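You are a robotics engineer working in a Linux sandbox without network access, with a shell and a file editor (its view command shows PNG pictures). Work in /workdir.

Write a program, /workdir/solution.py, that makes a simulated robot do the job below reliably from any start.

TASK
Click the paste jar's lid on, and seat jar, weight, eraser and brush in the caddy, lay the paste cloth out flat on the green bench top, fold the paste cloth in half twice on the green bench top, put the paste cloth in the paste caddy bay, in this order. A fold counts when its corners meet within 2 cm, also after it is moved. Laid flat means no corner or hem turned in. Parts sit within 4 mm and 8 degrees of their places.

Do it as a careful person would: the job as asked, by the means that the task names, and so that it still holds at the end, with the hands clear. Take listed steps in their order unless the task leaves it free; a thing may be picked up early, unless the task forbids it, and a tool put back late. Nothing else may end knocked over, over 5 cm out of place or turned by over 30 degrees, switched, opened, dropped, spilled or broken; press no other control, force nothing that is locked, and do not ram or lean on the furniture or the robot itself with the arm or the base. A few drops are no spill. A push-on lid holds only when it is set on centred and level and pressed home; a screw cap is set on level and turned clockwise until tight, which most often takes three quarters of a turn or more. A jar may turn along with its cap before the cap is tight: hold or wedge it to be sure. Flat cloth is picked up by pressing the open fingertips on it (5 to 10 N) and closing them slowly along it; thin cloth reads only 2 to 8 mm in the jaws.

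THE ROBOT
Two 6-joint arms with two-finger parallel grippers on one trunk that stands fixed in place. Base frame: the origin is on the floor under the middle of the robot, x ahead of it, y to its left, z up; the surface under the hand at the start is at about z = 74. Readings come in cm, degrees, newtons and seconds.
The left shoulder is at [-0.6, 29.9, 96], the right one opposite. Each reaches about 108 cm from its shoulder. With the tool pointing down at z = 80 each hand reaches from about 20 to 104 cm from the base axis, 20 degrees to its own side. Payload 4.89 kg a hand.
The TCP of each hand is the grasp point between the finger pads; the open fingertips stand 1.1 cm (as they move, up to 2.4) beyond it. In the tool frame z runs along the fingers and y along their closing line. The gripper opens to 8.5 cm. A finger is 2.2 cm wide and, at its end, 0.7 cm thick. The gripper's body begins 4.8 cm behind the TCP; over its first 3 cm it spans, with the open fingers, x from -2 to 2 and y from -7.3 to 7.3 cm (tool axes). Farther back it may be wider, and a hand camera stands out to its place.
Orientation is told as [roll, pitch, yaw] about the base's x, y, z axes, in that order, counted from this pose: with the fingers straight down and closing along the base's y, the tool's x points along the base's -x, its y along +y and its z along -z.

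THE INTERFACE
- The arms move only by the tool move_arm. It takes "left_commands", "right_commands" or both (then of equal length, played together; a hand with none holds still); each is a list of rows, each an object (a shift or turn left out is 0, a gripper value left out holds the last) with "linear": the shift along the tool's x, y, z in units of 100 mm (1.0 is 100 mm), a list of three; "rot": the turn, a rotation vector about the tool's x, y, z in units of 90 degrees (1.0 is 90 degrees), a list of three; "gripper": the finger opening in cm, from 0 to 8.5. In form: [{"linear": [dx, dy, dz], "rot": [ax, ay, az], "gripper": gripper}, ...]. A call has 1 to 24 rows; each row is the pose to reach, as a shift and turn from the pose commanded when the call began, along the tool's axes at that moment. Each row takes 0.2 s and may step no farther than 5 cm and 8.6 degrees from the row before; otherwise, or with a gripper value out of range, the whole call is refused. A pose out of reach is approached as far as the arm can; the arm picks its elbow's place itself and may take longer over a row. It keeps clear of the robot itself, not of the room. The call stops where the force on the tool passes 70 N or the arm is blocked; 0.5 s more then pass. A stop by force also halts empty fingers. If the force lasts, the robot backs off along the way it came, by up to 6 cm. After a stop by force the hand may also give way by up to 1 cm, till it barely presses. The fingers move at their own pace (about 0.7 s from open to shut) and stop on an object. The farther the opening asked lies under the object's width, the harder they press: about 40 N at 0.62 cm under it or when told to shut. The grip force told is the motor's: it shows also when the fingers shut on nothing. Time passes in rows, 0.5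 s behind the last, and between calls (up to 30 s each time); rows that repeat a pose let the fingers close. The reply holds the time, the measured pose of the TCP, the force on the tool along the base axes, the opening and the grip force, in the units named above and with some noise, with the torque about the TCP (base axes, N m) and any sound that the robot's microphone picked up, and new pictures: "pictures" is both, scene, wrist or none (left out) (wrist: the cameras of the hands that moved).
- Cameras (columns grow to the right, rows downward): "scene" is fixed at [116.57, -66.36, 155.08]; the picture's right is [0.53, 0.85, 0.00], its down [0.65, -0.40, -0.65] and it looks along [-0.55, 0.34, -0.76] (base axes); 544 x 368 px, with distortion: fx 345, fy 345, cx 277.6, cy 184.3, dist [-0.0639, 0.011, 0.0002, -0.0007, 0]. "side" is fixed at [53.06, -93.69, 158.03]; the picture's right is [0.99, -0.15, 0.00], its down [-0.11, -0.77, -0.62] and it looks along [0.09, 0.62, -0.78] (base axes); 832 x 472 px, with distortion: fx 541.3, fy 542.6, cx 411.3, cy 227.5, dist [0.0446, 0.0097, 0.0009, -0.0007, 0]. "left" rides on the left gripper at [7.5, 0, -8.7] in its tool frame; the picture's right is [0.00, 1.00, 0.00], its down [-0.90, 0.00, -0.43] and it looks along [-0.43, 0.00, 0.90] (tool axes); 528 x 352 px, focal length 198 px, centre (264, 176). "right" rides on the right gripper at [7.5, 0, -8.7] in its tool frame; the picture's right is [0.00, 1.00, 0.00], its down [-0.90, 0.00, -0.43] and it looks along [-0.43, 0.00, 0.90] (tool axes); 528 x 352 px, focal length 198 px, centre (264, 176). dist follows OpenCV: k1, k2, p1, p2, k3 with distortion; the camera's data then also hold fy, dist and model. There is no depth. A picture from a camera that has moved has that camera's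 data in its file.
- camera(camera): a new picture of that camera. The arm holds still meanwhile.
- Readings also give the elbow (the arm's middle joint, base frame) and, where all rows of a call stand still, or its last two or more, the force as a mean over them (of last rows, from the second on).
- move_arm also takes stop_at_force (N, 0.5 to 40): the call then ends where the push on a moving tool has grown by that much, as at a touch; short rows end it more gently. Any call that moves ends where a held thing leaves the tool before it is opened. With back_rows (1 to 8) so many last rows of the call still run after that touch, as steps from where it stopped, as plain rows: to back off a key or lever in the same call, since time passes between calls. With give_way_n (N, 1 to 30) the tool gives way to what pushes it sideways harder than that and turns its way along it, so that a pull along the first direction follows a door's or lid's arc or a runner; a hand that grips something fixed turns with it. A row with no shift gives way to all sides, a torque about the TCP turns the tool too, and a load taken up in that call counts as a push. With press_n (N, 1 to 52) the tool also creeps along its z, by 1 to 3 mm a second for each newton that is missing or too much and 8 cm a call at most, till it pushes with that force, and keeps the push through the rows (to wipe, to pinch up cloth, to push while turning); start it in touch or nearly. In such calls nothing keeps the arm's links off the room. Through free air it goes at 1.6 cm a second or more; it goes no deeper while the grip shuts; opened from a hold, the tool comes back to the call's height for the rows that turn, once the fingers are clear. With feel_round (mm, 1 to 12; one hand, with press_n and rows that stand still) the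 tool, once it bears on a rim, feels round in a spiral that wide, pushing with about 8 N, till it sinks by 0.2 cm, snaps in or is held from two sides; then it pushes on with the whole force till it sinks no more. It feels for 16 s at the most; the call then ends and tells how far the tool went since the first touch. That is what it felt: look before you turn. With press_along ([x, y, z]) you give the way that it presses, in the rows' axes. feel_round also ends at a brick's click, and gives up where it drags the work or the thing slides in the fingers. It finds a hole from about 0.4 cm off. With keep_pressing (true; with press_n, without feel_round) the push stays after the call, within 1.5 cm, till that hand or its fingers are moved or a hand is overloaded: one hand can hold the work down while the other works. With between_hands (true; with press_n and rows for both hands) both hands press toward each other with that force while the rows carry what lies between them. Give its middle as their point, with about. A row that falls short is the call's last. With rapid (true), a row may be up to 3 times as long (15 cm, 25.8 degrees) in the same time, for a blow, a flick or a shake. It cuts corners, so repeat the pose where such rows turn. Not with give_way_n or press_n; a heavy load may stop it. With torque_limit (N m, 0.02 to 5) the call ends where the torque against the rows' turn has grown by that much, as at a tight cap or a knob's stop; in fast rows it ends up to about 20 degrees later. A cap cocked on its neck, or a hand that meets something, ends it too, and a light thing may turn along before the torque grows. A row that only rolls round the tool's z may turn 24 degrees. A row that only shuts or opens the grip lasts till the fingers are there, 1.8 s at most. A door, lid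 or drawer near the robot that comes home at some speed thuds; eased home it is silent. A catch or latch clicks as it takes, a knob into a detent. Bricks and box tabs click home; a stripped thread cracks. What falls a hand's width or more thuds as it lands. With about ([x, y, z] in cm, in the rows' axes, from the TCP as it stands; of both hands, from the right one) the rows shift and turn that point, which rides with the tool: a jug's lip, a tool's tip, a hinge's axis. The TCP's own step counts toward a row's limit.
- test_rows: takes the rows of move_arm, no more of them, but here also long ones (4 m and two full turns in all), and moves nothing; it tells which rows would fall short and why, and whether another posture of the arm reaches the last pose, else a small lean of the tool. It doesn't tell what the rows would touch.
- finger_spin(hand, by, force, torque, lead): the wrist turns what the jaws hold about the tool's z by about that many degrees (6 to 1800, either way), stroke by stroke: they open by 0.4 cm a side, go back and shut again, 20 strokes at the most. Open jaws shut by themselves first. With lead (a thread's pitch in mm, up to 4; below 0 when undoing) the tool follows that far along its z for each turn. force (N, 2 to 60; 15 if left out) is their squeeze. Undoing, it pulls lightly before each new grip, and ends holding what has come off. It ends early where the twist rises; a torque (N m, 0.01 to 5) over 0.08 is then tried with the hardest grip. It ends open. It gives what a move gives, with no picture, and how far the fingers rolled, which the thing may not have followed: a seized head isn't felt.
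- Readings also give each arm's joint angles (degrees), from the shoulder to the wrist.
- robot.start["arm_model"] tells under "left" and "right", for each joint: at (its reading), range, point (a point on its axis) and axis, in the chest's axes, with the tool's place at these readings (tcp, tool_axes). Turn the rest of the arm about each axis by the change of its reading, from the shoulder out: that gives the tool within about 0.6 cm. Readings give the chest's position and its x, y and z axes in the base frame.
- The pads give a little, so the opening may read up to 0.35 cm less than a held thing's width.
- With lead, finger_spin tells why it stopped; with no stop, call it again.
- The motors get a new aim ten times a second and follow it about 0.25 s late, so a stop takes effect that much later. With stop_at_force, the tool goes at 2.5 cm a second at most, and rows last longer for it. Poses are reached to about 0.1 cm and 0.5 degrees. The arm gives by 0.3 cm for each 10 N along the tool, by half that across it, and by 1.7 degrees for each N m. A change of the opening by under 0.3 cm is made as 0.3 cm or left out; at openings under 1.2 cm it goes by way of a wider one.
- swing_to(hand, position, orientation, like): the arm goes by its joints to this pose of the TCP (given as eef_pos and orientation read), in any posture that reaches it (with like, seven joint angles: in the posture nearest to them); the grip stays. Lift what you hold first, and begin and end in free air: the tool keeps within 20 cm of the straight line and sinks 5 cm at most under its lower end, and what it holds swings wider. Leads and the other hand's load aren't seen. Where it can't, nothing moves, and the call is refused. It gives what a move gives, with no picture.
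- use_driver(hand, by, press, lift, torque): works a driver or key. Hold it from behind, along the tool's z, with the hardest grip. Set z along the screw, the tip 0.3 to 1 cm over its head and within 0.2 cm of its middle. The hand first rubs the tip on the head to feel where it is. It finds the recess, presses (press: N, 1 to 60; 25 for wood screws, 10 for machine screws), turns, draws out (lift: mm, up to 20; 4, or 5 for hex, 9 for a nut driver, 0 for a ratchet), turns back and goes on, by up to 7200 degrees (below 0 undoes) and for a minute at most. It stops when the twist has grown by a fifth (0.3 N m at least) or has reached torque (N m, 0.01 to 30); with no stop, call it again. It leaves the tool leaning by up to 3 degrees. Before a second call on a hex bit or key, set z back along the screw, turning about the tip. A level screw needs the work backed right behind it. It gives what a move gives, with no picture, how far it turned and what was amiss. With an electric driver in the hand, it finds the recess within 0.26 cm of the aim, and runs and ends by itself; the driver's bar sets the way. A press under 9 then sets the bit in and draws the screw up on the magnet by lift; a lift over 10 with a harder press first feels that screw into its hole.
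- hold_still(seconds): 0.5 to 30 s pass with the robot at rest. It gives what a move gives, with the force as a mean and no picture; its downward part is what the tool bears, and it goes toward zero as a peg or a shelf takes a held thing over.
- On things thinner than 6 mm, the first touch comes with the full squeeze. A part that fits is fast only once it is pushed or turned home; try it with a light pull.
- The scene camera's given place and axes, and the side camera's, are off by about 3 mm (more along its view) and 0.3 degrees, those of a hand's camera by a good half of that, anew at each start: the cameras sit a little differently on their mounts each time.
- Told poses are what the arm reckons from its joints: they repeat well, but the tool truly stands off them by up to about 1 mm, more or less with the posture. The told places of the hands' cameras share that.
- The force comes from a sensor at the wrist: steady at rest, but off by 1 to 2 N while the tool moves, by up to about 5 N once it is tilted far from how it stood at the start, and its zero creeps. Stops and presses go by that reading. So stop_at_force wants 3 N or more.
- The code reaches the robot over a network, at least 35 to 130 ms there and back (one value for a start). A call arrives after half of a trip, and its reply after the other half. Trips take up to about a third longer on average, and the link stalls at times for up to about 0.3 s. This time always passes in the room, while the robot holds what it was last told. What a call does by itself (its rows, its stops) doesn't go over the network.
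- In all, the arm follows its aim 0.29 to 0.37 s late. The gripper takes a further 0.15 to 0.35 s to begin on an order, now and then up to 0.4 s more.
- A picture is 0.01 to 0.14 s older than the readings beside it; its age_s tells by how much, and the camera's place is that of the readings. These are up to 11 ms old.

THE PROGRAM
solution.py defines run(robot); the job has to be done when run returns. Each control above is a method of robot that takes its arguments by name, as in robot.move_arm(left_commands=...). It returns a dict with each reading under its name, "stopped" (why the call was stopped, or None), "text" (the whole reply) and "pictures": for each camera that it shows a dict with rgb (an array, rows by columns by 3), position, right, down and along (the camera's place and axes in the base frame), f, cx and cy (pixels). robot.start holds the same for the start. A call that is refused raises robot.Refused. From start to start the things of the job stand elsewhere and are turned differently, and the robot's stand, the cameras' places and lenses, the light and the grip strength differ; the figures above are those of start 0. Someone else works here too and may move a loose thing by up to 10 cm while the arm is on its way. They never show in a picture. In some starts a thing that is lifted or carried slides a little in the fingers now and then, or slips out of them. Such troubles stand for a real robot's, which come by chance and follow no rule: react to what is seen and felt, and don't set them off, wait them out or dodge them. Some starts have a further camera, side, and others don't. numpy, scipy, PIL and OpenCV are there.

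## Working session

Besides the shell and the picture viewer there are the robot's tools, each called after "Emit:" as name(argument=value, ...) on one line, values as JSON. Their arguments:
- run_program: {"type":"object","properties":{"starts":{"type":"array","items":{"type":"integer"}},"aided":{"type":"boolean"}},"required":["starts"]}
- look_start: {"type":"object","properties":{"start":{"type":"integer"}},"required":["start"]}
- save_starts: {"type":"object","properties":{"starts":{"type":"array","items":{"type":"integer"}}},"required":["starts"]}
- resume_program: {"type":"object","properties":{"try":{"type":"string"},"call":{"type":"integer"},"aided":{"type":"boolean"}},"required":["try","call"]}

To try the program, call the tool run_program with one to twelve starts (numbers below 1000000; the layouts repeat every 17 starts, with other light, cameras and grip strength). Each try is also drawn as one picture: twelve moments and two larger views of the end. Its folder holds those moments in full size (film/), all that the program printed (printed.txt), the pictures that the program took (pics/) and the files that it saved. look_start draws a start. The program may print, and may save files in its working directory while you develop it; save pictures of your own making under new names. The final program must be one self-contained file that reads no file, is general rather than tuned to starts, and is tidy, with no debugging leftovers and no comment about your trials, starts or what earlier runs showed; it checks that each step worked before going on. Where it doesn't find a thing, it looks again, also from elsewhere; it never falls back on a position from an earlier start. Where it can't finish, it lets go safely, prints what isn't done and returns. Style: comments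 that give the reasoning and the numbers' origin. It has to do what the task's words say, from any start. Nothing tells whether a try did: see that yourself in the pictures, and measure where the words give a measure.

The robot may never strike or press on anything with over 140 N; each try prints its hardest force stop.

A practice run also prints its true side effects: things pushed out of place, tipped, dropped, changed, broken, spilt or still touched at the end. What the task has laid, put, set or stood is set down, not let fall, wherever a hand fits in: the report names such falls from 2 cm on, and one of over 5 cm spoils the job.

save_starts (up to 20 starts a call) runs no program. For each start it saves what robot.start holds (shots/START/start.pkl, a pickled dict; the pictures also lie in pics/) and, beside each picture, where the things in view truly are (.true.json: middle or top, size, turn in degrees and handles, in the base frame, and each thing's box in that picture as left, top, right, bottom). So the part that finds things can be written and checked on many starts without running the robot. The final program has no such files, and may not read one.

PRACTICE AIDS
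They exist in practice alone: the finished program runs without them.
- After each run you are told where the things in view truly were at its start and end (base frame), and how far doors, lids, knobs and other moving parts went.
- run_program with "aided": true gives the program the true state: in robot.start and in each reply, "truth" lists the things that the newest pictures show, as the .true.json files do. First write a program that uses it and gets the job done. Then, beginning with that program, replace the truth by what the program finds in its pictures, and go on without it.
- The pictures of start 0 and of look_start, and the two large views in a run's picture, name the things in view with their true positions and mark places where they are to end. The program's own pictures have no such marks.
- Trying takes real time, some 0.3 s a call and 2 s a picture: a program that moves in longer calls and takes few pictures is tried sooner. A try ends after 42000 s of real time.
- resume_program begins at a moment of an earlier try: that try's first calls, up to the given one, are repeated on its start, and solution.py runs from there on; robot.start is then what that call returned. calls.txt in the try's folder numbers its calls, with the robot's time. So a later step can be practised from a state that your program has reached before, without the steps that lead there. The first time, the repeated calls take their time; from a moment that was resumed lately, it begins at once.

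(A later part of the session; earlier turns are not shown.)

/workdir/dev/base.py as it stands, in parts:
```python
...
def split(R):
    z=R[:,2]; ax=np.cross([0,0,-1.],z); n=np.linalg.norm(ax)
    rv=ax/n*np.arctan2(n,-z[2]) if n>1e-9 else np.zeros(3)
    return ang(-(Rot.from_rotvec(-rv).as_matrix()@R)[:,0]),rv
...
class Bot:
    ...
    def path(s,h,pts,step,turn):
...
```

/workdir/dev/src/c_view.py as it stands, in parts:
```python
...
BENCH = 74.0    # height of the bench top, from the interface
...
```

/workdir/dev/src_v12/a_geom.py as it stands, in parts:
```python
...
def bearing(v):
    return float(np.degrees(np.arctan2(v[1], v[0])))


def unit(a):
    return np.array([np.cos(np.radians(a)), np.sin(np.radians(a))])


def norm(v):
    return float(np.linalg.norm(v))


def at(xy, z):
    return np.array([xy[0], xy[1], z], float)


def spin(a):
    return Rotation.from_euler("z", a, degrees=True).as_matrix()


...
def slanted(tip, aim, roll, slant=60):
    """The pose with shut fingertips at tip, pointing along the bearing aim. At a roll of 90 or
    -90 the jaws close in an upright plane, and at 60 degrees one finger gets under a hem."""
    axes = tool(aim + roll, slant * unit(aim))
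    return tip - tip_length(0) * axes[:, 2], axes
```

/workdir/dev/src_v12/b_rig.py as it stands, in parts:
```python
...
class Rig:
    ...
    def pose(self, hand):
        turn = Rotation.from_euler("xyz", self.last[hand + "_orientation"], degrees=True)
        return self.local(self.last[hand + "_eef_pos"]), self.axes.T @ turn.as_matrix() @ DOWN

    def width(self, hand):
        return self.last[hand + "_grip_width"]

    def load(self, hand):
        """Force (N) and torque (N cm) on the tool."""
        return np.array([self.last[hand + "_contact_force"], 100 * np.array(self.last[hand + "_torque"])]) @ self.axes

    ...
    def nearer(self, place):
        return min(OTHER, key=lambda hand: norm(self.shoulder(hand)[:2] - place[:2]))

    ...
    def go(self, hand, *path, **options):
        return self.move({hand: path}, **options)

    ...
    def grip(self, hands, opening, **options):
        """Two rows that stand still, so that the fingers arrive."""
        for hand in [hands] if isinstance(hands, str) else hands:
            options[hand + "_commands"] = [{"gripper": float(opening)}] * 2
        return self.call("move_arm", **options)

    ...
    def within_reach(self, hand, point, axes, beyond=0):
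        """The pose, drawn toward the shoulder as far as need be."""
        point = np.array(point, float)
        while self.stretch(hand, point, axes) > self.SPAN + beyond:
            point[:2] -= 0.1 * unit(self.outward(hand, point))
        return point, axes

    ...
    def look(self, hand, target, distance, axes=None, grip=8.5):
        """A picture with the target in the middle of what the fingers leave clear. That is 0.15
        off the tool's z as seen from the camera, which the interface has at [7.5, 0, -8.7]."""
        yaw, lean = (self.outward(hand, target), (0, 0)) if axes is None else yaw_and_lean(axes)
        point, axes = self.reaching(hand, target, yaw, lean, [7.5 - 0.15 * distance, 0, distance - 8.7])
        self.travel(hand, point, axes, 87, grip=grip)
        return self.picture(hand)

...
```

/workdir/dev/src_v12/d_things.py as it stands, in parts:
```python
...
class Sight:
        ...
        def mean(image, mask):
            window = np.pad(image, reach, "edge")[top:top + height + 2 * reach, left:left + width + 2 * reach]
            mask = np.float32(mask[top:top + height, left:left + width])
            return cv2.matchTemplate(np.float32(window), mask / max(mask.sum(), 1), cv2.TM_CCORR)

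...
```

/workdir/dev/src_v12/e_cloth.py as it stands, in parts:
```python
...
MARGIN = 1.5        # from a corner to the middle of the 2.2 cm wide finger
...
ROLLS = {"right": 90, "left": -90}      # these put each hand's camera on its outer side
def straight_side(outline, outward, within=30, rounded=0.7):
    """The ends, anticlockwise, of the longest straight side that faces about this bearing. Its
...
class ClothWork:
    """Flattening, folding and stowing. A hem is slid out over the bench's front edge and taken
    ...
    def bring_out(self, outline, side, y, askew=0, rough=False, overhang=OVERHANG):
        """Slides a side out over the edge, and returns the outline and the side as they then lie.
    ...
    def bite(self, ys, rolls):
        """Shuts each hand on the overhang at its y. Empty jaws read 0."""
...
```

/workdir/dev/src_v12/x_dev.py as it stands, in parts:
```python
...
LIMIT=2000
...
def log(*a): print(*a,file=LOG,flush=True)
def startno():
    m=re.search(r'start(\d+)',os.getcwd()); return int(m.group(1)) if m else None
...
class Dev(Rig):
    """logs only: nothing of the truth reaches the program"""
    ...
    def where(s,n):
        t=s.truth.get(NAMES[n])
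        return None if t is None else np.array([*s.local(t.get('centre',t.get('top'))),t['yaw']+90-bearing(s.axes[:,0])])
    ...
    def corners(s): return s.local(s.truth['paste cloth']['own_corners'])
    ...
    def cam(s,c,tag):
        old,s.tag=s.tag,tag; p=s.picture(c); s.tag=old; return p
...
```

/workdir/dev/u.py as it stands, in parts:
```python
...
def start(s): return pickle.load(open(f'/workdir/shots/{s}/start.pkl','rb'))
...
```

```bash
cd /workdir && cat dev/e_stow.py; cat mk.sh; sed -n 1,264p dev/src/b_rig.py
```

```text
def resumed(robot,src,pk):
    q=pickle.load(open('/workdir/runs/%s/%s'%(src,pk),'rb'))
    st0=pickle.load(open('/workdir/shots/300/start.pkl','rb'))
    if 'arm_model' not in robot.start: robot.start['arm_model']=st0['arm_model']
    rig=Dev(robot); rig.origin,rig.axes=np.array(q['frame'][0]),spin(q['frame'][1]); rig.truth={**q['truth'],**rig.truth}
    for l in open('/workdir/runs/%s/log.txt'%src):
        if l.startswith('cam '): rig.camera_errors[l.split()[1]]=np.array(l[l.index('[')+1:l.index(']')].split(),float)
    return rig
def run(robot):
    src='028_start%d'%startno()
    rig=resumed(robot,src,sorted(os.path.basename(f) for f in glob.glob('/workdir/runs/%s/p*_out.pkl'%src))[-1])
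    caddy=rig.where('caddy'); caddy[2]=BENCH; self=ClothWork(rig,rig.nearer(caddy),caddy); hand=self.hand; bay=caddy[:2]
    stack=np.array([l for l in open('/workdir/runs/%s/log.txt'%src) if l.startswith('OVER')][-1].split('[')[1].split(']')[0].split(),float)
    def rep(t): rig.cam(hand,t); rig.report(t); C=rig.corners(); print(t,round(max(norm(p-q) for p in C for q in C),1),C.mean(0).round(1),(C-C.mean(0)).round(1).tolist(),rig.truth['paste cloth']['lies_open'],rig.load(hand)[0].round())
    try:
        rig.park(OTHER[hand]); self.aims={hand:15}; self.bite({hand:stack[1]-MARGIN},ROLLS)
        def way(origin, aim, steps, along=None):
            return [slanted(at(origin + x * unit(aim if along is None else along), BENCH + height), aim, ROLLS[hand], slant) for x, height, slant in steps]
        rig.go(hand, *way(self.tips[hand][:2], 15, [(1, 4, 55), (5, 12, 45), (10, 20, 40)]), step=2)
        end=bay+V['end']; S=V['slant']
        ramp=[rig.within_reach(hand,*p,1) for p in way(end,0,[(d,h,s) for d,h,s in V['ramp']],V['along'])]
        rig.go(hand,ramp[0],step=3.5)
        rig.go(hand,*ramp[1:],step=1.5); rep('down')
        rig.grip(hand,V['open']); rep('open')
        point=rig.pose(hand)[0]; rig.go(hand,*[(point+b,None) for b in V['back']],step=1.5)
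        rig.tag='bay'; rig.look(hand, at(bay, BENCH), 30); rep('BAY')
    except Exception:
        import traceback; print(traceback.format_exc())
V=dict(along=-25,end=[-4.6,4.4],slant=40,ramp=[(14.5,20,40),(14.5,16.8,40),(10.5,14.7,40),(8,12.9,40),(3.3,8,42),(0.6,3.6,45),(0,2.5,45)],open=1.4,back=[[-1.5,0,0.7],[-3.2,0,2.5],[-4,0,7]])
#!/bin/bash
# ./mk.sh -> dev build with logging; ./mk.sh final -> clean build
cd /workdir/dev/src
if [ "$1" = final ]; then cat a_geom.py b_rig.py c_view.py c_fit.py d_things.py d_parts.py e_cloth.py f_run.py | grep -v '#D$' > /workdir/solution.py
else cat a_geom.py b_rig.py c_view.py c_fit.py d_things.py d_parts.py e_cloth.py x_dev.py f_run.py "$@" > /workdir/solution.py; fi
cd /workdir; python3 -m py_compile solution.py; python3 -m pyflakes solution.py 2>/dev/null | head


# ---------------------------------------------------------------- the arms

OTHER = {"left": "right", "right": "left"}


class Trouble(Exception):
    """A step that could not be done; the message says which."""


class Rig:
    """The robot, commanded by absolute poses (TCP, tool axes) in a frame of the caller's choice."""

    # Lengths from robot.start["arm_model"]: TCP to wrist, the wrist's two offsets, and the
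    # 81.7 cm of upper arm plus forearm, less a margin that keeps the elbow from locking.
    HAND, SIDE_OFFSET, WRIST_OFFSET, SPAN = 24.2, 13.4, 10.0, 80.3
    # The caddy stands at the bench's window end, and the window's handles stand out at the
    # height of a wrist. 16 cm left of the bay, a joint 12 cm thick is still 5 cm short of them.
    WINDOW = 16

    def __init__(self, robot):
        self.robot = robot
        self.last = dict(robot.start)
        self.origin, self.axes = np.zeros(3), np.eye(3)
        self.camera_errors = {}
        self.snapped = False

    def reframe(self, origin, turn):
        """Shifts and turns the frame that all poses and pictures are told in."""
        self.origin, self.axes = self.origin + self.axes @ at(origin, 0), self.axes @ spin(turn)

    def local(self, point):
        return (np.asarray(point, float) - self.origin) @ self.axes

    def shoulder(self, hand):
        in_chest = np.array(self.robot.start["arm_model"][hand]["point"][0])
        return self.local(self.robot.start["chest position"] + in_chest @ self.robot.start["chest axes"])

    def pose(self, hand):
        turn = Rotation.from_euler("xyz", self.last[hand + "_orientation"], degrees=True)
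        return self.local(self.last[hand + "_eef_pos"]), self.axes.T @ turn.as_matrix() @ DOWN

    def width(self, hand):
        return self.last[hand + "_grip_width"]

    def load(self, hand):
        """Force (N) and torque (N cm) on the tool."""
        return np.array([self.last[hand + "_contact_force"], 100 * np.array(self.last[hand + "_torque"])]) @ self.axes

    def call(self, control, **arguments):
        try:
            reply = getattr(self.robot, control)(**arguments)
        except self.robot.Refused as refusal:
            raise Trouble(f"a move was refused ({refusal})") from refusal
        self.last.update(reply)
        self.snapped |= "snap" in reply["text"]
        return reply

    # -- reach

    def heading(self, hand, point, axes=DOWN):
        """Bearing of the arm's plane, which passes the wrist on the outer side."""
        wrist = point - self.HAND * axes[:, 2] - self.shoulder(hand)
        aside = np.degrees(np.arcsin(min(1.0, self.SIDE_OFFSET / norm(wrist[:2]))))
        return bearing(wrist) + (aside if hand == "left" else -aside)

    def wrist(self, hand, point, axes):
        """The three wrist joints, from the hand toward the forearm."""
        left = at(unit(self.heading(hand, point, axes) + 90), 0)
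        link = np.cross(axes[:, 2], left)
        last = point - self.HAND * axes[:, 2]
        middle = last - self.WRIST_OFFSET * link / norm(link)
        return last, middle, middle + self.SIDE_OFFSET * left * (1 if hand == "left" else -1)

    def stretch(self, hand, point, axes):
        """The distance that upper arm and forearm must span for this pose."""
        return norm(self.wrist(hand, point, axes)[2] - self.shoulder(hand))

    def window_excess(self, hand, point, axes):
        return max(0, max(joint[1] for joint in self.wrist(hand, point, axes)) - self.WINDOW)

    def roll(self, hand, point, axes):
        """The last joint's angle; it stops at 175 degrees either way."""
        return wrap(yaw_and_lean(axes)[0] - self.heading(hand, point, axes))

    def nearer(self, place):
        return min(OTHER, key=lambda hand: norm(self.shoulder(hand)[:2] - place[:2]))

    def gap(self, poses):
        """The least distance between the middle lines of the two hands and wrists."""
        lines = []
        for hand, (point, axes) in poses.items():
            joints = [point + axes @ [4, 0, -8.7], point - 4.8 * axes[:, 2], *self.wrist(hand, point, axes)]
            lines.append(np.concatenate([np.linspace(a, b, 8) for a, b in zip(joints, joints[1:])]))
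        return np.linalg.norm(lines[0][:, None] - lines[1], axis=-1).min()

    def outward(self, hand, point):
        return bearing(np.asarray(point)[:2] - self.shoulder(hand)[:2])

    def level_jaws(self, hand, tip, yaw, opening):
        """A pose with the fingertips at tip. It leans for reach only about the closing line, so
        that both tips stay equally low. 1.1 cm is half a finger's width."""
        way = unit(yaw) * np.sign(unit(yaw) @ unit(self.outward(hand, tip)))
        for size in range(0, 46, 2):
            axes = tool(yaw, size * way)
            point = tip - tip_length(opening) * axes[:, 2] + [0, 0, 1.1 * abs(axes[2, 0])]
            if self.stretch(hand, point, axes) < self.SPAN:
                break
        return point, axes

    def reaching(self, hand, target, yaw, lean=(0, 0), offset=(0, 0, 0)):
        """The pose that brings the point offset of the tool to target. It leans further where
        the arm would run out of reach or come near the window."""
        lean = np.array(lean, float)
        for _ in range(25):
            axes = tool(yaw, lean)
            point = target - axes @ offset
            if self.stretch(hand, point, axes) > self.SPAN:
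                lean += 2 * unit(self.outward(hand, target))
            elif self.window_excess(hand, point, axes):
                lean += [0, 2]
            else:
                break
        return point, axes

    def facing(self, hand, point, line):
        """Of the two yaws along this line, the one with the camera on the robot's side."""
        ahead = self.heading(hand, at(point, 80))
        return ahead + wrap(line - ahead, 180)

    # -- motion

    def _yaw_change(self, hand, start, end):
        """The way round that doesn't pass the last joint's stop."""
        swing = wrap(self.heading(hand, *end) - self.heading(hand, *start))
        return self.roll(hand, *end) - self.roll(hand, *start) + swing

    def _leg(self, hand, start, end, count):
        """Poses from start to end. A turn on the way may swing the wrist out of reach, though
        both ends are within it; the way is then bent toward the shoulder."""
        (yaw, lean), (_, end_lean) = yaw_and_lean(start[1]), yaw_and_lean(end[1])
        swing = self._yaw_change(hand, start, end)
        beyond = max(0.7, self.stretch(hand, *start) - self.SPAN, self.stretch(hand, *end) - self.SPAN)
        return [self.within_reach(hand, start[0] + s * (end[0] - start[0]),
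                                  tool(yaw + s * swing, lean + s * (end_lean - lean)), beyond)
                for s in np.arange(1, count) / count] + [end]

    def _sample(self, paths, step, turn):
        """Cuts the hands' ways into equally many poses, about step and turn apart at the most."""
        poses = {hand: [self.pose(hand)] for hand in paths}
        for goals in zip(*paths.values()):
            legs, count = {}, 1
            for hand, (point, axes) in zip(paths, goals):
                start = poses[hand][-1]
                legs[hand] = start, (np.asarray(point, float), start[1] if axes is None else axes)
                tip = norm(yaw_and_lean(legs[hand][1][1])[1] - yaw_and_lean(start[1])[1])
                way = [start[0]] + [point for point, _ in self._leg(hand, *legs[hand], 8)]
                far = 8 * np.linalg.norm(np.diff(way, axis=0), axis=1).max()
                swing = abs(self._yaw_change(hand, *legs[hand]))
                count = max(count, int(np.ceil(max(far / step, (swing + tip) / turn))))
            for hand in paths:
                poses[hand] += self._leg(hand, *legs[hand], count)
        return {hand: way[1:] for hand, way in poses.items()}

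    def _rows(self, hand, poses, grip=None):
        here, frame = self.pose(hand)
        return [{"linear": ((point - here) @ frame / 10).tolist(),
                 "rot": (Rotation.from_matrix(frame.T @ axes).as_rotvec(degrees=True) / 90).tolist(),
                 **({} if grip is None else {"gripper": float(grip)})} for point, axes in poses]

    def can(self, paths):
        """Whether the robot finds these paths within its joints' range and clear of itself."""
        rows = {hand + "_commands": self._rows(hand, poses) for hand, poses in self._sample(paths, 100, 50).items()}
        verdict = self.robot.test_rows(**rows)["text"]
        self.why = verdict  #D
        return "fall short" not in verdict

    def move(self, paths, step=4.2, turn=7.5, grip=None, **options):
        """Moves each hand of paths through its list of (point, axes or None to keep them). A call
        ends after a quarter turn, as rotation vectors beyond that make steps seem longer."""
        poses = self._sample(paths, step, turn)
        while all(poses.values()):
            rows = {hand: self._rows(hand, way[:24], grip) for hand, way in poses.items()}
            count = min(next((k for k, row in enumerate(own) if norm(row["rot"]) > 1), 24) for own in rows.values())
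            reply = self.call("move_arm", **{hand + "_commands": own[:count] for hand, own in rows.items()}, **options)
            if reply["stopped"]:
                if "stop_at_force" in options:
                    break
                raise Trouble(reply["stopped"].split(";")[0])
            for hand, way in poses.items():
                if "short by" in reply["text"] and norm(self.pose(hand)[0] - way[:count][-1][0]) > 1:
                    raise Trouble(f"the {hand} hand could not get where it was needed")
                del way[:count]
        return reply

    def go(self, hand, *path, **options):
        return self.move({hand: path}, **options)

    def shift(self, hand, by, **options):
        return self.go(hand, (self.pose(hand)[0] + by, None), **options)

    def grip(self, hands, opening, **options):
        """Two rows that stand still, so that the fingers arrive."""
        for hand in [hands] if isinstance(hands, str) else hands:
            options[hand + "_commands"] = [{"gripper": float(opening)}] * 2
        return self.call("move_arm", **options)

    def press(self, hand, force, rows=3, grip=None, **options):
        """Presses straight down, however the tool leans."""
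        options[hand + "_commands"] = [{} if grip is None else {"gripper": grip}] * rows
        return self.call("move_arm", press_n=force, press_along=(-self.pose(hand)[1][2]).tolist(), **options)

    def travel(self, hand, point, axes, clear, **options):
        """Goes up to the height clear, across, and down to the pose."""
        here, now = self.pose(hand)
        path = [self.within_reach(hand, at(here, clear), now)] if here[2] < clear - 0.5 else []
        if point[2] < clear - 0.5:
            path.append(self.within_reach(hand, at(point, clear), axes))
        return self.go(hand, *path, (point, axes), **options)

    def within_reach(self, hand, point, axes, beyond=0):
        """The pose, drawn toward the shoulder as far as need be."""
        point = np.array(point, float)
        while self.stretch(hand, point, axes) > self.SPAN + beyond:
            point[:2] -= 0.1 * unit(self.outward(hand, point))
        return point, axes

    def rise(self, hands, by, **options):
        """Up, and back toward the shoulder where the arm would run out of reach."""
        return self.move({hand: [self.within_reach(hand, self.pose(hand)[0] + [0, 0, by], self.pose(hand)[1])]
                          for hand in ([hands] if isinstance(hands, str) else hands)}, **options)

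    def park(self, hand):
        """Drawn back and 26 cm up, 25 degrees to the hand's own side of the work."""
        away = self.outward(hand, (12, -50)) + (25 if hand == "left" else -25)
        point = at(self.shoulder(hand)[:2] + 40 * unit(away), 100)
        if norm(point - self.pose(hand)[0]) > 2:
            self.travel(hand, point, tool(self.heading(hand, point)), 92)

    # -- pictures

    def look(self, hand, target, distance, axes=None, grip=8.5):
        """A picture with the target in the middle of what the fingers leave clear. That is 0.15
        off the tool's z as seen from the camera, which the interface has at [7.5, 0, -8.7]."""
        yaw, lean = (self.outward(hand, target), (0, 0)) if axes is None else yaw_and_lean(axes)
        point, axes = self.reaching(hand, target, yaw, lean, [7.5 - 0.15 * distance, 0, distance - 8.7])
        self.travel(hand, point, axes, 87, grip=grip)
        return self.picture(hand)

    def picture(self, camera):
        """Pictures vary in brightness, so where parts are burnt out the darker of two is kept."""
        def take():
            return dict(self.call("camera", camera=camera)["pictures"][camera])

        shot = take()
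        if np.mean(shot["rgb"].min(-1) > 215) > 0.03:
            shot = min(shot, take(), key=lambda shot: shot["rgb"].mean())
        shot["position"] = self.local(shot["position"])
        for axis in ("right", "down", "along"):
            shot[axis] = np.asarray(shot[axis]) @ self.axes
        return remounted(shot, self.camera_errors.get(camera, np.zeros(6)))
```

```bash
cd /workdir && for s in 040_start486 040_start482; do tail -42 runs/$s/calls.txt | cut -c1-110 | grep -nE "camera|grip" | head -12; ls runs/$s/*.pkl | tail -9 | sed 's/.*\///' | tr '\n' ' '; grep -E "^bite" runs/$s/log.txt | tail -1; done; tail -48 runs/040_start486/calls.txt | cut -c1-120 | head -30
```

```text
7:352 608.3 s camera
15:360 621.5 s camera
27:372 653.3 s camera
29:374 656.3 s camera
37:382 673.5 s camera
39:384 676.2 s camera
41:386 679.9 s camera
42:387 680.0 s camera
p068_arcend.pkl p069_fold2.pkl p070_out.pkl p071_out.pkl p072_bay.pkl p073_bay.pkl p074_bay.pkl p075_final.pkl p076_end.pkl bite [('l', 15.367746517376332, [2.0, 0.0, 8.0], 0.39)]
2:498 685.2 s camera
3:499 685.3 s camera
11:507 696.1 s camera
12:508 696.2 s camera
23:519 723.7 s camera
24:520 723.8 s camera
26:522 727.1 s camera
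27:523 727.2 s camera
35:531 742.4 s camera
36:532 742.5 s camera
38:534 745.6 s camera
39:535 745.7 s camera
p067_arcend.pkl p068_fold2.pkl p069_out.pkl p070_out.pkl p071_bay.pkl p072_bay.pkl p073_bay.pkl p074_final.pkl p075_end.pkl bite [('r', 14.355785930635236, [-0.0, 2.0, 1.0], 0.45)]
340 586.2 s move_arm
341 588.5 s move_arm
342 593.0 s move_arm
343 594.2 s move_arm
344 594.3 s camera
345 596.4 s move_arm
346 598.5 s move_arm
347 601.0 s move_arm
348 604.2 s move_arm
349 605.3 s move_arm
350 606.3 s move_arm
351 608.1 s move_arm
352 608.3 s camera
353 611.1 s move_arm
354 613.2 s move_arm
355 615.6 s move_arm
356 617.2 s move_arm
357 618.3 s move_arm
358 619.5 s move_arm
359 621.4 s move_arm
360 621.5 s camera
361 625.8 s move_arm
362 626.9 s move_arm
363 629.5 s move_arm
364 631.5 s move_arm
365 634.8 s move_arm
366 638.6 s move_arm
367 643.4 s move_arm
368 645.0 s move_arm
369 647.5 s move_arm
```

```bash
cd /workdir && cat > dev/e_release.py <<'E'

def resumed(robot,src,pk):
    q=pickle.load(open('/workdir/runs/%s/%s'%(src,pk),'rb'))
    st0=pickle.load(open('/workdir/shots/300/start.pkl','rb'))
    if 'arm_model' not in robot.start: robot.start['arm_model']=st0['arm_model']
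    rig=Dev(robot); rig.origin,rig.axes=np.array(q['frame'][0]),spin(q['frame'][1]); rig.truth={**q['truth'],**rig.truth}
    for l in open('/workdir/runs/%s/log.txt'%src):
        if l.startswith('cam '): rig.camera_errors[l.split()[1]]=np.array(l[l.index('[')+1:l.index(']')].split(),float)
    return rig
BACK=[(1.5,0.7),(3.2,2.5),(4,7)]
VARS=dict(
 A=dict(h=1.7,s=45,open=1.4,back=BACK),
 B=dict(h=1.0,s=45,open=1.4,back=BACK),
 C=dict(h=1.7,s=45,open=1.4,back=[(0.8,-0.4),(2.2,-0.2),(3.4,2.0),(4,7)]),
 D=dict(h=1.7,s=45,open=3.0,back=[(0.5,1.0),(2.5,2.0),(4,7)]),
)
ORDER='ABCDABCD'
def run(robot):
    global LIMIT; LIMIT=1e9
    src='040_start%d'%startno()
    rig=resumed(robot,src,sorted(os.path.basename(f) for f in glob.glob('/workdir/runs/%s/p*_out.pkl'%src))[-1])
    caddy=rig.where('caddy'); caddy[2]=BENCH; self=ClothWork(rig,rig.nearer(caddy),caddy); hand=self.hand
    def rep(t,cam=True):
        if cam: rig.cam(hand,t)
        C=rig.corners(); log('REP',t,round(max(norm(p-q) for p in C for q in C),1),C[:,:2].mean(0).round(1),'x',(C-C.mean(0))[:,0].round(1),'y',(C-C.mean(0))[:,1].round(1),'z',(C[:,2]-74).round(1),rig.width(hand))
    place=np.array([5.,-27])
    try:
      for k in ORDER:
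        V=VARS[k]; outline=self.outline(place,28,0.8); side=straight_side(outline,190 if k==ORDER[0] and place[0]==5 else 185,35,2)
        if place[0]==5: self.aims={hand:15}; rep('over',0); self.bite({hand:side[0,1]-MARGIN},ROLLS)
        else:
            outline,side=self.bring_out(outline,side,-27,15); rep('over',0); self.aims={hand:bearing(side[0]-side[1])-90}; self.bite({hand:side[0,1]-MARGIN},ROLLS)
        rep('bite')
        def way(origin, along, aim, steps):
            return [rig.within_reach(hand,*slanted(at(origin + far * unit(along), BENCH + height), aim, ROLLS[hand], slant),1) for far, height, slant in steps]
        aim=self.aims[hand]
        ramp=way(np.array([7.,-22]),-30,0,[(14.5,20,40),(14.5,16,40),(10.5,13.9,40),(8,12.1,40),(3.3,7.2,42),(0.6,V['h']+1.1,V['s']),(0,V['h'],V['s'])])
        rig.go(hand, *way(self.tips[hand][:2], aim, aim, [(1, 4, 55), (5, 12, 45), (10, 20, 40)]), step=2)
        rig.go(hand, ramp[0], step=3.5); rig.go(hand, *ramp[1:], step=1.5); rep('down')
        rig.grip(hand,V['open']); rep('open')
        rig.go(hand,*[(rig.pose(hand)[0]+[-b,0,u],None) for b,u in V['back']],step=1.5); rep('AFTER '+k)
        place=np.array([12.,-27])
    except Exception:
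        import traceback; log(traceback.format_exc())
E
./mk.sh ../e_release.py
```

```text
(no output)
```

Emit:
resume_program(try="040_start486", call=360, aided=true)

```text
start 486: the program ran to its end; ended at 991 s after 213 calls; force stops 0; side effects: rinse tray was pushed out of place; picture: runs/042_start486/film.png
truly, at the start (base frame, cm): paste jar middle [66.9, 55.5, 76.4], turned 16.0 degrees; brass weight middle [72.8, 30.0, 76.1], turned -96.0 degrees; eraser middle [63.0, 14.9, 75.4], turned -52.0 degrees; paste brush middle [62.8, 39.8, 74.6], turned -15.0 degrees; jar lid middle [70.3, 42.3, 74.6], turned -100.0 degrees; paste cloth middle [92.5, 15.0, 76.0], its own corners [[86.8, 21.4, 74.5], [85.4, 6.1, 74.5], [92.4, 7.1, 76.4], [100.4, 20.2, 74.1]], 37% lying open; green bench top top [98.0, 1.0, 74.0], turned -90.0 degrees; paste caddy bay top [90.0, 50.1, 74.8], turned -90.0 degrees; second right window handle middle [63.5, 77.9, 117.7], turned to 0.0 degrees (shut 0.0, open 90.0); letter k block middle [89.7, -2.2, 76.0], turned -90.0 degrees; letter m block middle [89.7, -7.0, 76.0], turned -90.0 degrees; type spacer middle [89.7, -11.8, 75.8], turned -90.0 degrees; drip tray middle [87.5, 14.6, 74.9], turned -86.0 degrees
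truly, at the end (base frame, cm): paste jar middle [96.8, 36.2, 77.2], turned -17.0 degrees; brass weight middle [82.8, 36.2, 76.9], turned -100.0 degrees; eraser middle [89.6, 36.1, 76.2], turned -90.0 degrees; paste brush middle [90.1, 31.0, 76.8], turned -91.0 degrees; jar lid middle [96.8, 36.2, 79.5], turned -136.0 degrees; paste cloth middle [70.5, 21.2, 74.9], its own corners [[77.9, 23.0, 74.1], [68.6, 29.1, 74.1], [67.7, 29.8, 74.1], [72.5, 24.4, 74.1]], 31% lying open; green bench top top [98.0, 1.0, 74.0], turned -90.0 degrees; paste caddy bay top [90.0, 50.1, 74.8], turned -90.0 degrees; paste caddy middle [90.0, 45.0, 75.7], turned -90.0 degrees; drip tray middle [97.6, 14.6, 74.9], turned -86.0 degrees; letter k block middle [89.7, -2.2, 76.0], turned -90.0 degrees
truly, parts that move: second right window handle turns from 0 (shut) to 90 (open) degrees: 0 at the start, 0 to 0 on the way, 0 at the end
```

```bash
cd /workdir; d=$(ls -d runs/042* | tail -1); echo $d; grep -vE "level|^out|^bite" $d/log.txt | cut -c1-170
```

```text
runs/042_start486
REP over 0.6 [ -1.4 -20.9] x [-0.1 -0.1 -0.1  0.3] y [-0.1 -0.1  0.   0.1] z [ 0.3 -0.3 -0.1  0.2] 8.5
REP bite 0.4 [ -1.3 -20.8] x [-0.1  0.1 -0.1  0.2] y [-0.1  0.   0.1  0. ] z [1.  0.7 0.8 0.7] 0.39
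REP down 0.4 [  6.4 -20.7] x [-0.   0.1 -0.2  0.2] y [-0.  -0.   0.1 -0. ] z [2.5 2.1 2.4 2.2] 0.35
REP open 0.5 [  6.1 -20.6] x [ 0.  -0.1 -0.2  0.2] y [ 0.  -0.1  0.   0. ] z [2.5 2.  2.2 2.1] 1.36
REP AFTER A 1.1 [  5.9 -20.4] x [ 0.3 -0.5 -0.5  0.6] y [-0.1 -0.  -0.   0.1] z [0.5 0.1 0.3 0.4] 1.36
REP over 1.3 [ -1.5 -21.1] x [ 0.1 -0.3 -0.3  0.6] y [-0.2 -0.1 -0.   0.4] z [ 0.7 -0.3 -0.1  0.4] 8.46
REP bite 0.9 [ -1.3 -21. ] x [ 0.  -0.2 -0.3  0.4] y [-0.2 -0.  -0.1  0.3] z [0.9 0.8 1.  0.6] 0.43
REP down 1.0 [  6.5 -20.7] x [ 0.  -0.2 -0.3  0.5] y [-0.2  0.1  0.1  0.1] z [1.8 1.8 1.9 1.3] 0.39
REP open 1.1 [  6.3 -20.7] x [ 0.1 -0.4 -0.4  0.6] y [-0.1 -0.  -0.   0.2] z [2.  1.8 2.  1.5] 1.36
REP AFTER B 1.4 [  6.  -20.5] x [ 0.2 -0.6 -0.5  0.8] y [-0.3  0.1 -0.   0.2] z [0.6 0.1 0.3 0.4] 1.36
REP over 1.4 [ -1.4 -21.1] x [ 0.3 -0.4 -0.4  0.6] y [-0.3 -0.1 -0.1  0.5] z [ 0.7 -0.3 -0.1  0.4] 8.5
REP bite 1.0 [ -1.3 -21. ] x [ 0.2 -0.2 -0.3  0.4] y [-0.3 -0.  -0.1  0.4] z [0.9 0.9 1.1 0.7] 0.39
REP down 1.1 [  6.5 -20.8] x [ 0.1 -0.3 -0.3  0.5] y [-0.4  0.1  0.   0.2] z [2.1 2.2 2.4 1.7] 0.35
REP open 1.3 [  6.2 -20.8] x [ 0.3 -0.5 -0.4  0.6] y [-0.3  0.1 -0.   0.3] z [2.1 2.1 2.2 1.5] 1.36
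REP AFTER C 1.4 [  5.8 -20.6] x [ 0.3 -0.6 -0.6  0.8] y [-0.4  0.2  0.   0.1] z [0.6 0.1 0.3 0.4] 1.36
REP over 1.5 [ -1.1 -21.2] x [ 0.5 -0.6 -0.5  0.7] y [-0.2 -0.  -0.1  0.3] z [ 0.7 -0.2 -0.   0.4] 8.46
REP bite 1.1 [ -1.  -21.2] x [ 0.3 -0.4 -0.5  0.5] y [-0.3  0.1 -0.1  0.3] z [0.7 0.8 0.9 0.5] 0.35
REP down 1.4 [  6.6 -20.9] x [ 0.3 -0.4 -0.5  0.5] y [-0.4  0.2  0.   0.1] z [1.9 2.3 2.5 1.5] 0.31
REP open 1.7 [  6.1 -20.9] x [ 0.5 -0.7 -0.7  0.9] y [-0.4  0.2  0.1  0.2] z [1.4 1.3 1.5 1. ] 3.0
REP AFTER D 1.7 [  6.  -20.8] x [ 0.5 -0.7 -0.8  0.9] y [-0.5  0.3  0.2  0.1] z [0.6 0.1 0.3 0.4] 3.0
REP over 1.9 [ -0.9 -21.5] x [ 0.7 -0.8 -0.7  0.9] y [-0.3 -0.  -0.   0.4] z [ 0.7 -0.3 -0.   0.4] 8.46
REP bite 1.5 [ -0.8 -21.4] x [ 0.6 -0.6 -0.7  0.7] y [-0.4  0.1 -0.   0.3] z [0.7 0.8 0.9 0.4] 0.23
REP down 19.4 [ 13.9 -26.6] x [ 6.6 -7.5 -7.5  8.4] y [-7.1  6.1  5.9 -4.9] z [3.3 2.2 2.3 0.2] 0.23
REP open 19.6 [ 13.9 -26.5] x [ 6.6 -7.6 -7.5  8.4] y [-7.2  6.1  6.1 -5.1] z [3.3 1.6 1.8 0.2] 1.44
REP AFTER A 19.8 [ 13.8 -26.5] x [ 6.8 -7.8 -7.6  8.6] y [-7.2  6.1  6.1 -5.1] z [3.3 1.  1.2 0.2] 1.44
REP over 23.0 [  7.5 -29.5] x [ 6.8 -8.  -7.8  8.9] y [-9.3  8.3  8.4 -7.3] z [0.3 0.4 1.  0.1] 8.5
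REP bite 23.1 [  7.3 -29.5] x [ 7.  -8.  -7.9  9. ] y [-9.2  8.3  8.3 -7.3] z [0.8 0.5 0.5 0.5] 0.23
REP down 12.6 [  8.8 -25.7] x [ 0.8 -1.8 -1.7  2.7] y [-3.9  5.2  5.2 -6.6] z [0.4 1.  0.9 0.1] 0.23
REP open 12.8 [  8.6 -25.7] x [ 0.9 -1.9 -1.8  2.8] y [-3.9  5.3  5.3 -6.6] z [0.4 0.6 0.8 0.1] 1.44
REP AFTER B 12.9 [  8.7 -25.6] x [ 0.8 -1.8 -1.8  2.7] y [-3.9  5.4  5.3 -6.7] z [0.4 0.1 0.3 0.1] 1.44
  STOP 907.8 stopped in row 1 (left hand): the held thing left the tool; the commanded pose is now the measured o
  STOP 919.8 stopped in row 1 (left hand): the held thing left the tool; the commanded pose is now the measured o
REP over 12.1 [  1.3 -24.6] x [-1.   1.1  0.7 -0.8] y [-3.8  5.3  5.3 -6.8] z [0.8 0.1 0.2 0.1] 8.5
REP bite 12.1 [  1.1 -24.7] x [-0.9  1.2  0.3 -0.5] y [-3.8  5.2  5.3 -6.8] z [0.7 0.1 0.2 0.1] 0.35
REP down 12.7 [ 13.3 -22.7] x [ 6.5 -3.4 -4.2  1.2] y [-3.7  2.7  3.1 -2.2] z [0.1 0.1 0.4 0.1] 0.31
REP open 12.3 [ 13.5 -22.8] x [ 6.3 -3.2 -4.   1. ] y [-3.6  2.7  3.1 -2.1] z [0.1 0.1 0.3 0.1] 1.44
REP AFTER C 12.4 [ 13.5 -22.8] x [ 6.3 -3.3 -4.1  1. ] y [-3.6  2.7  3.1 -2.1] z [0.1 0.1 0.2 0.1] 1.44
REP over 12.6 [  6.7 -21.3] x [ 6.8 -3.6 -4.4  1.2] y [-3.   2.4  2.7 -2.2] z [0.1 0.1 0.2 0.1] 8.5
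REP bite 12.4 [  6.5 -21.3] x [ 6.8 -3.6 -4.4  1.3] y [-2.8  2.2  2.6 -2.1] z [0.1 0.1 0.1 0.1] 0.35
REP down 12.1 [ 13.6 -23.2] x [ 6.2 -3.2 -3.9  0.8] y [-3.5  2.5  3.1 -2.1] z [0.1 0.3 0.5 0.1] 0.35
REP open 12.0 [ 13.7 -23.3] x [ 6.1 -3.  -3.9  0.7] y [-3.5  2.5  3.2 -2.1] z [0.1 0.1 0.1 0.1] 3.04
REP AFTER D 12.3 [ 13.6 -23.2] x [ 6.2 -3.1 -4.   0.8] y [-3.6  2.5  3.2 -2.2] z [0.1 0.1 0.1 0.1] 3.04
```

```bash
cd /workdir && python3 - <<'E'
s=open('dev/e_release.py').read()
s=s[:s.index('BACK=[')]+'''
VARS=[dict(x=-3.6,h=1.9,s=45,open=1.4,back=[(0.8,-0.05),(1.8,0.7),(3.2,2.8),(4,7)]),
      dict(x=-3.2,h=1.8,s=50,open=1.4,back=[(1.0,0),(2.0,0.9),(3.2,3.0),(4,7)]),
      dict(x=-4.6,h=2.5,s=45,open=1.4,back=[(0.8,-0.4),(1.8,0.3),(3.2,2.5),(4,7)]),
      dict(x=-3.8,h=1.8,s=38,open=1.2,back=[(0.8,0),(1.8,0.7),(3.2,2.8),(4,7)])]
def run(robot):
    global LIMIT; LIMIT=1e9
    V=VARS[int(open('/workdir/dev/variant').read())]
    src='040_start%d'%startno()
    rig=resumed(robot,src,sorted(os.path.basename(f) for f in glob.glob('/workdir/runs/%s/p*_out.pkl'%src))[-1])
    caddy=rig.where('caddy'); caddy[2]=BENCH; self=ClothWork(rig,rig.nearer(caddy),caddy); hand=self.hand; bay=caddy[:2]
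    def rep(t,cam=True):
        if cam: rig.cam(hand,t)
        C=rig.corners(); print(t,round(max(norm(p-q) for p in C for q in C),1),C[:,:2].mean(0).round(1),'x',(C-C.mean(0))[:,0].round(1),'y',(C-C.mean(0))[:,1].round(1),'z',(C[:,2]-74).round(1),rig.load(hand)[0].round())
    try:
        side=np.array(eval([l for l in open('/workdir/runs/%s/log.txt'%src) if l.startswith('OVER')][-1].split('|')[0][5:]))
        self.aims={hand:bearing(side[0]-side[1])-90}; self.bite({hand:side[0,1]-MARGIN},ROLLS)
        def way(origin, along, aim, steps):
            return [rig.within_reach(hand,*slanted(at(origin + far * unit(along), BENCH + height), aim, ROLLS[hand], slant),1) for far, height, slant in steps]
        aim=self.aims[hand]
        ramp=way(bay+[V['x'],4.4],-30,0,[(14.5, 20, 40), (14.5, 16.8, 40), (10.5, 14.7, 40), (8, 12.9, 40),(3.3, 8, 42),(0.6,V['h']+1.1,V['s']),(0,V['h'],V['s'])])
        rig.go(hand, *way(self.tips[hand][:2], aim, aim, [(1, 4, 55), (5, 12, 45), (10, 20, 40)]), step=2)
        rig.go(hand, ramp[0], step=3.5); rig.go(hand, *ramp[1:], step=1.5); rep('down')
        rig.grip(hand,V['open']); rep('open'); p=rig.pose(hand)[0]
        for b,u in V['back']: rig.go(hand,(p+[-b,0,u],None),step=1.5); print(rig.load(hand)[0].round(),end='')
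        rig.tag='bay'; rig.look(hand, at(bay, BENCH), 30); rep('BAY'); print(rig.where('caddy')-caddy)
    except Exception:
        import traceback; print(traceback.format_exc())
'''
open('dev/e_release2.py','w').write(s)
E
./mk.sh ../e_release2.py; echo 0 > dev/variant
```

```text
(no output)
```

Emit:
resume_program(try="040_start486", call=360, aided=true)

```text
start 486: the program ran to its end; ended at 656 s after 19 calls; force stops 0; side effects: rinse tray was pushed out of place; picture: runs/043_start486/film.png
truly, at the start (base frame, cm): paste jar middle [66.9, 55.5, 76.4], turned 16.0 degrees; brass weight middle [72.8, 30.0, 76.1], turned -96.0 degrees; eraser middle [63.0, 14.9, 75.4], turned -52.0 degrees; paste brush middle [62.8, 39.8, 74.6], turned -15.0 degrees; jar lid middle [70.3, 42.3, 74.6], turned -100.0 degrees; paste cloth middle [92.5, 15.0, 76.0], its own corners [[86.8, 21.4, 74.5], [85.4, 6.1, 74.5], [92.4, 7.1, 76.4], [100.4, 20.2, 74.1]], 37% lying open; green bench top top [98.0, 1.0, 74.0], turned -90.0 degrees; paste caddy bay top [90.0, 50.1, 74.8], turned -90.0 degrees; second right window handle middle [63.5, 77.9, 117.7], turned to 0.0 degrees (shut 0.0, open 90.0); letter k block middle [89.7, -2.2, 76.0], turned -90.0 degrees; letter m block middle [89.7, -7.0, 76.0], turned -90.0 degrees; type spacer middle [89.7, -11.8, 75.8], turned -90.0 degrees; drip tray middle [87.5, 14.6, 74.9], turned -86.0 degrees
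truly, at the end (base frame, cm): paste jar middle [96.8, 36.2, 77.2], turned -17.0 degrees; brass weight middle [82.8, 36.2, 76.9], turned -100.0 degrees; eraser middle [89.6, 36.1, 76.2], turned -90.0 degrees; paste brush middle [90.1, 31.0, 76.8], turned -91.0 degrees; jar lid middle [96.8, 36.2, 79.5], turned -136.0 degrees; paste cloth middle [89.8, 49.2, 75.7], its own corners [[85.3, 55.8, 75.2], [85.0, 55.9, 74.9], [84.9, 56.1, 75.0], [85.7, 56.0, 75.2]], 25% lying open; green bench top top [98.0, 1.0, 74.0], turned -90.0 degrees; paste caddy bay top [90.0, 50.1, 74.8], turned -90.0 degrees; paste caddy middle [90.0, 45.0, 75.7], turned -90.0 degrees; drip tray middle [97.6, 14.6, 74.9], turned -86.0 degrees
truly, parts that move: second right window handle turns from 0 (shut) to 90 (open) degrees: 0 at the start, 0 to 0 on the way, 0 at the end
down 0.4 [27.8  6.1] x [-0.1  0.  -0.1  0.2] y [-0.  -0.   0.1 -0. ] z [2.7 2.3 2.6 2.4] [0. 0. 3.]
open 0.7 [27.5  6.1] x [-0.  -0.  -0.1  0.2] y [ 0.  -0.1  0.  -0. ] z [2.8 2.1 2.4 2.4] [3. 1. 5.]
[3. 1. 8.][1. 0. 1.][1. 0. 1.][1. 1. 1.]BAY 0.8 [27.1  6.2] x [ 0.1 -0.2 -0.3  0.5] y [-0.1 -0.1  0.1  0.1] z [1.2 0.9 1.  1.2] [0. 1. 0.]
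[0.  0.  0.8 0. ]
```

```bash
cd /workdir && python3 - <<'E'
s=open('dev/e_release2.py').read()
s=s.replace("VARS=[","VARS=[dict(x=-3.4,h=2.0,s=45,open=1.4,back=[(0.8,0.05),(1.8,0.8),(3.2,2.8),(4,7)]),\n",1)
s=s.replace("[(14.5, 20, 40), (14.5, 16.8, 40), (10.5, 14.7, 40), (8, 12.9, 40),(3.3, 8, 42),(0.6,","[(13.3, 20, 40), (13.3, 16.8, 40), (9.3, 14.7, 40), (6.8, 12.9, 40),(2.6, 8, 42),(0.5,").replace("4.4],-30,0","4.2],-31,0")
open('dev/e_release2.py','w').write(s)
E
./mk.sh ../e_release2.py; echo 0 > dev/variant
```

```text
(no output)
```

Emit:
resume_program(try="040_start486", call=360, aided=true)

```text
start 486: the program ran to its end; ended at 656 s after 19 calls; force stops 0; side effects: rinse tray was pushed out of place; picture: runs/044_start486/film.png
truly, at the start (base frame, cm): paste jar middle [66.9, 55.5, 76.4], turned 16.0 degrees; brass weight middle [72.8, 30.0, 76.1], turned -96.0 degrees; eraser middle [63.0, 14.9, 75.4], turned -52.0 degrees; paste brush middle [62.8, 39.8, 74.6], turned -15.0 degrees; jar lid middle [70.3, 42.3, 74.6], turned -100.0 degrees; paste cloth middle [92.5, 15.0, 76.0], its own corners [[86.8, 21.4, 74.5], [85.4, 6.1, 74.5], [92.4, 7.1, 76.4], [100.4, 20.2, 74.1]], 37% lying open; green bench top top [98.0, 1.0, 74.0], turned -90.0 degrees; paste caddy bay top [90.0, 50.1, 74.8], turned -90.0 degrees; second right window handle middle [63.5, 77.9, 117.7], turned to 0.0 degrees (shut 0.0, open 90.0); letter k block middle [89.7, -2.2, 76.0], turned -90.0 degrees; letter m block middle [89.7, -7.0, 76.0], turned -90.0 degrees; type spacer middle [89.7, -11.8, 75.8], turned -90.0 degrees; drip tray middle [87.5, 14.6, 74.9], turned -86.0 degrees
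truly, at the end (base frame, cm): paste jar middle [96.8, 36.2, 77.2], turned -17.0 degrees; brass weight middle [82.8, 36.2, 76.9], turned -100.0 degrees; eraser middle [89.6, 36.1, 76.2], turned -90.0 degrees; paste brush middle [90.1, 31.0, 76.8], turned -91.0 degrees; jar lid middle [96.8, 36.2, 79.5], turned -136.0 degrees; paste cloth middle [89.3, 49.1, 75.5], its own corners [[84.5, 55.6, 75.3], [83.8, 55.5, 74.9], [83.8, 55.7, 75.0], [85.0, 55.8, 75.2]], 25% lying open; green bench top top [98.0, 1.0, 74.0], turned -90.0 degrees; paste caddy bay top [90.0, 50.1, 74.8], turned -90.0 degrees; paste caddy middle [90.0, 45.0, 75.7], turned -90.0 degrees; drip tray middle [97.6, 14.6, 74.9], turned -86.0 degrees
truly, parts that move: second right window handle turns from 0 (shut) to 90 (open) degrees: 0 at the start, 0 to 0 on the way, 0 at the end
down 0.5 [28.1  5.8] x [-0.1  0.  -0.1  0.2] y [-0.1 -0.   0.1 -0. ] z [2.8 2.4 2.6 2.4] [0. 1. 3.]
open 0.7 [27.8  6. ] x [ 0.  -0.1 -0.2  0.3] y [ 0.1 -0.1 -0.   0. ] z [2.7 2.1 2.4 2.3] [1. 0. 2.]
[4. 1. 5.][0. 0. 1.][1. 0. 1.][1. 0. 1.]BAY 1.3 [26.1  5.9] x [ 0.2 -0.5 -0.5  0.7] y [-0.  -0.2  0.   0.2] z [1.3 0.9 1.  1.2] [-0.  1.  1.]
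[0.  0.  0.8 0. ]
```

Emit:
resume_program(try="040_start482", call=508, aided=true)

```text
start 482: the program ran to its end; ended at 726 s after 19 calls; force stops 0; side effects: rinse tray was pushed out of place; picture: runs/045_start482/film.png
truly, at the start (base frame, cm): paste jar middle [85.8, -12.2, 76.4], turned 177.0 degrees; brass weight middle [74.4, -18.5, 76.1], turned 173.0 degrees; eraser middle [61.8, -41.0, 75.4], turned 98.0 degrees; paste brush middle [54.9, -33.0, 74.6], turned -37.0 degrees; jar lid middle [68.5, -36.3, 74.6], turned -97.0 degrees; paste cloth middle [69.3, -56.2, 75.6], its own corners [[66.2, -52.3, 74.5], [55.8, -53.2, 74.1], [73.3, -69.3, 74.5], [82.7, -55.5, 74.6]], 49% lying open; green bench top top [66.5, -72.1, 74.0], turned -135.0 degrees; paste caddy bay top [95.5, -31.7, 74.8], turned -135.0 degrees; letter m block middle [54.9, -71.9, 76.0], turned -135.0 degrees; type spacer middle [51.5, -75.3, 75.8], turned -135.0 degrees; letter k block middle [58.3, -68.5, 76.0], turned -135.0 degrees; letter r block middle [58.3, -75.3, 76.0], turned -135.0 degrees; letter e block middle [54.9, -78.7, 76.0], turned -135.0 degrees; letter o block middle [61.7, -71.9, 76.0], turned -135.0 degrees; type board middle [58.3, -75.3, 74.6], turned -135.0 degrees; letter t block middle [58.3, -82.1, 76.0], turned -135.0 degrees
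truly, at the end (base frame, cm): paste jar middle [90.5, -46.3, 77.2], turned 159.0 degrees; brass weight middle [80.7, -36.4, 76.9], turned 162.0 degrees; eraser middle [85.6, -41.3, 76.2], turned 45.0 degrees; paste brush middle [82.2, -45.2, 76.8], turned -135.0 degrees; jar lid middle [90.5, -46.3, 79.5], turned -96.0 degrees; paste cloth middle [95.1, -33.0, 75.4], its own corners [[96.6, -24.9, 75.4], [95.6, -24.4, 74.9], [96.4, -24.4, 75.1], [97.1, -25.1, 75.1]], 26% lying open; green bench top top [66.5, -72.1, 74.0], turned -135.0 degrees; paste caddy bay top [95.5, -31.7, 74.8], turned -135.0 degrees; paste caddy middle [91.9, -35.4, 75.7], turned -135.0 degrees; drip tray middle [76.7, -61.4, 74.9], turned -136.0 degrees; second right window handle middle [96.4, 6.6, 117.7], turned to 0.0 degrees (shut 0.0, open 90.0)
truly, parts that move: second right window handle turns from 0 (shut) to 90 (open) degrees: 0 at the start, 0 to 0 on the way, 0 at the end
down 0.7 [28.1  5.9] x [-0.1 -0.2  0.   0.3] y [ 0.1 -0.3  0.2  0.1] z [2.7 2.5 2.4 2.2] [-2.  1.  0.]
open 1.2 [27.9  6. ] x [ 0.1 -0.4 -0.2  0.5] y [ 0.1 -0.5  0.2  0.2] z [2.6 2.4 2.2 2. ] [1. 1. 0.]
[-0.  1.  3.][-1.  1. -3.][-1.  1. -3.][-1.  1. -3.]BAY 1.7 [27.6  6.2] x [ 0.3 -0.8 -0.2  0.8] y [-0.  -0.4  0.2  0.2] z [1.4 0.9 1.1 1.1] [-0. -0.  0.]
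[-0.07084396  0.07057715  0.8         0.        ]
```

```bash
cd /workdir && python3 - <<'E'
s=open('dev/e_release2.py').read()
s=s.replace("VARS=[","VARS=[dict(x=-3.5,h=1.95,s=45,open=1.4,back=[(0.8,0.05),(1.8,0.8),(3.2,2.8),(4,7)]),\n",1)
s=s.replace("[(13.3, 20, 40), (13.3, 16.8, 40), (9.3, 14.7, 40), (6.8, 12.9, 40),(2.6, 8, 42),(0.5,V['h']+1.1,V['s'])","[(14, 20, 40), (14, 16.8, 40), (10.5, 14.7, 40), (8.3, 12.7, 40),(4.8, 7.6, 42),(2.8,3.8,45),(1.5,2.3,45)").replace("4.2],-31,0","4.6],-31,0")
open('dev/e_release2.py','w').write(s)
E
grep -n "ramp=" dev/e_release2.py; ./mk.sh ../e_release2.py; echo 0 > dev/variant
```

```text
32:        ramp=way(bay+[V['x'],4.6],-31,0,[(14, 20, 40), (14, 16.8, 40), (10.5, 14.7, 40), (8.3, 12.7, 40),(4.8, 7.6, 42),(2.8,3.8,45),(1.5,2.3,45),(0,V['h'],V['s'])])
```

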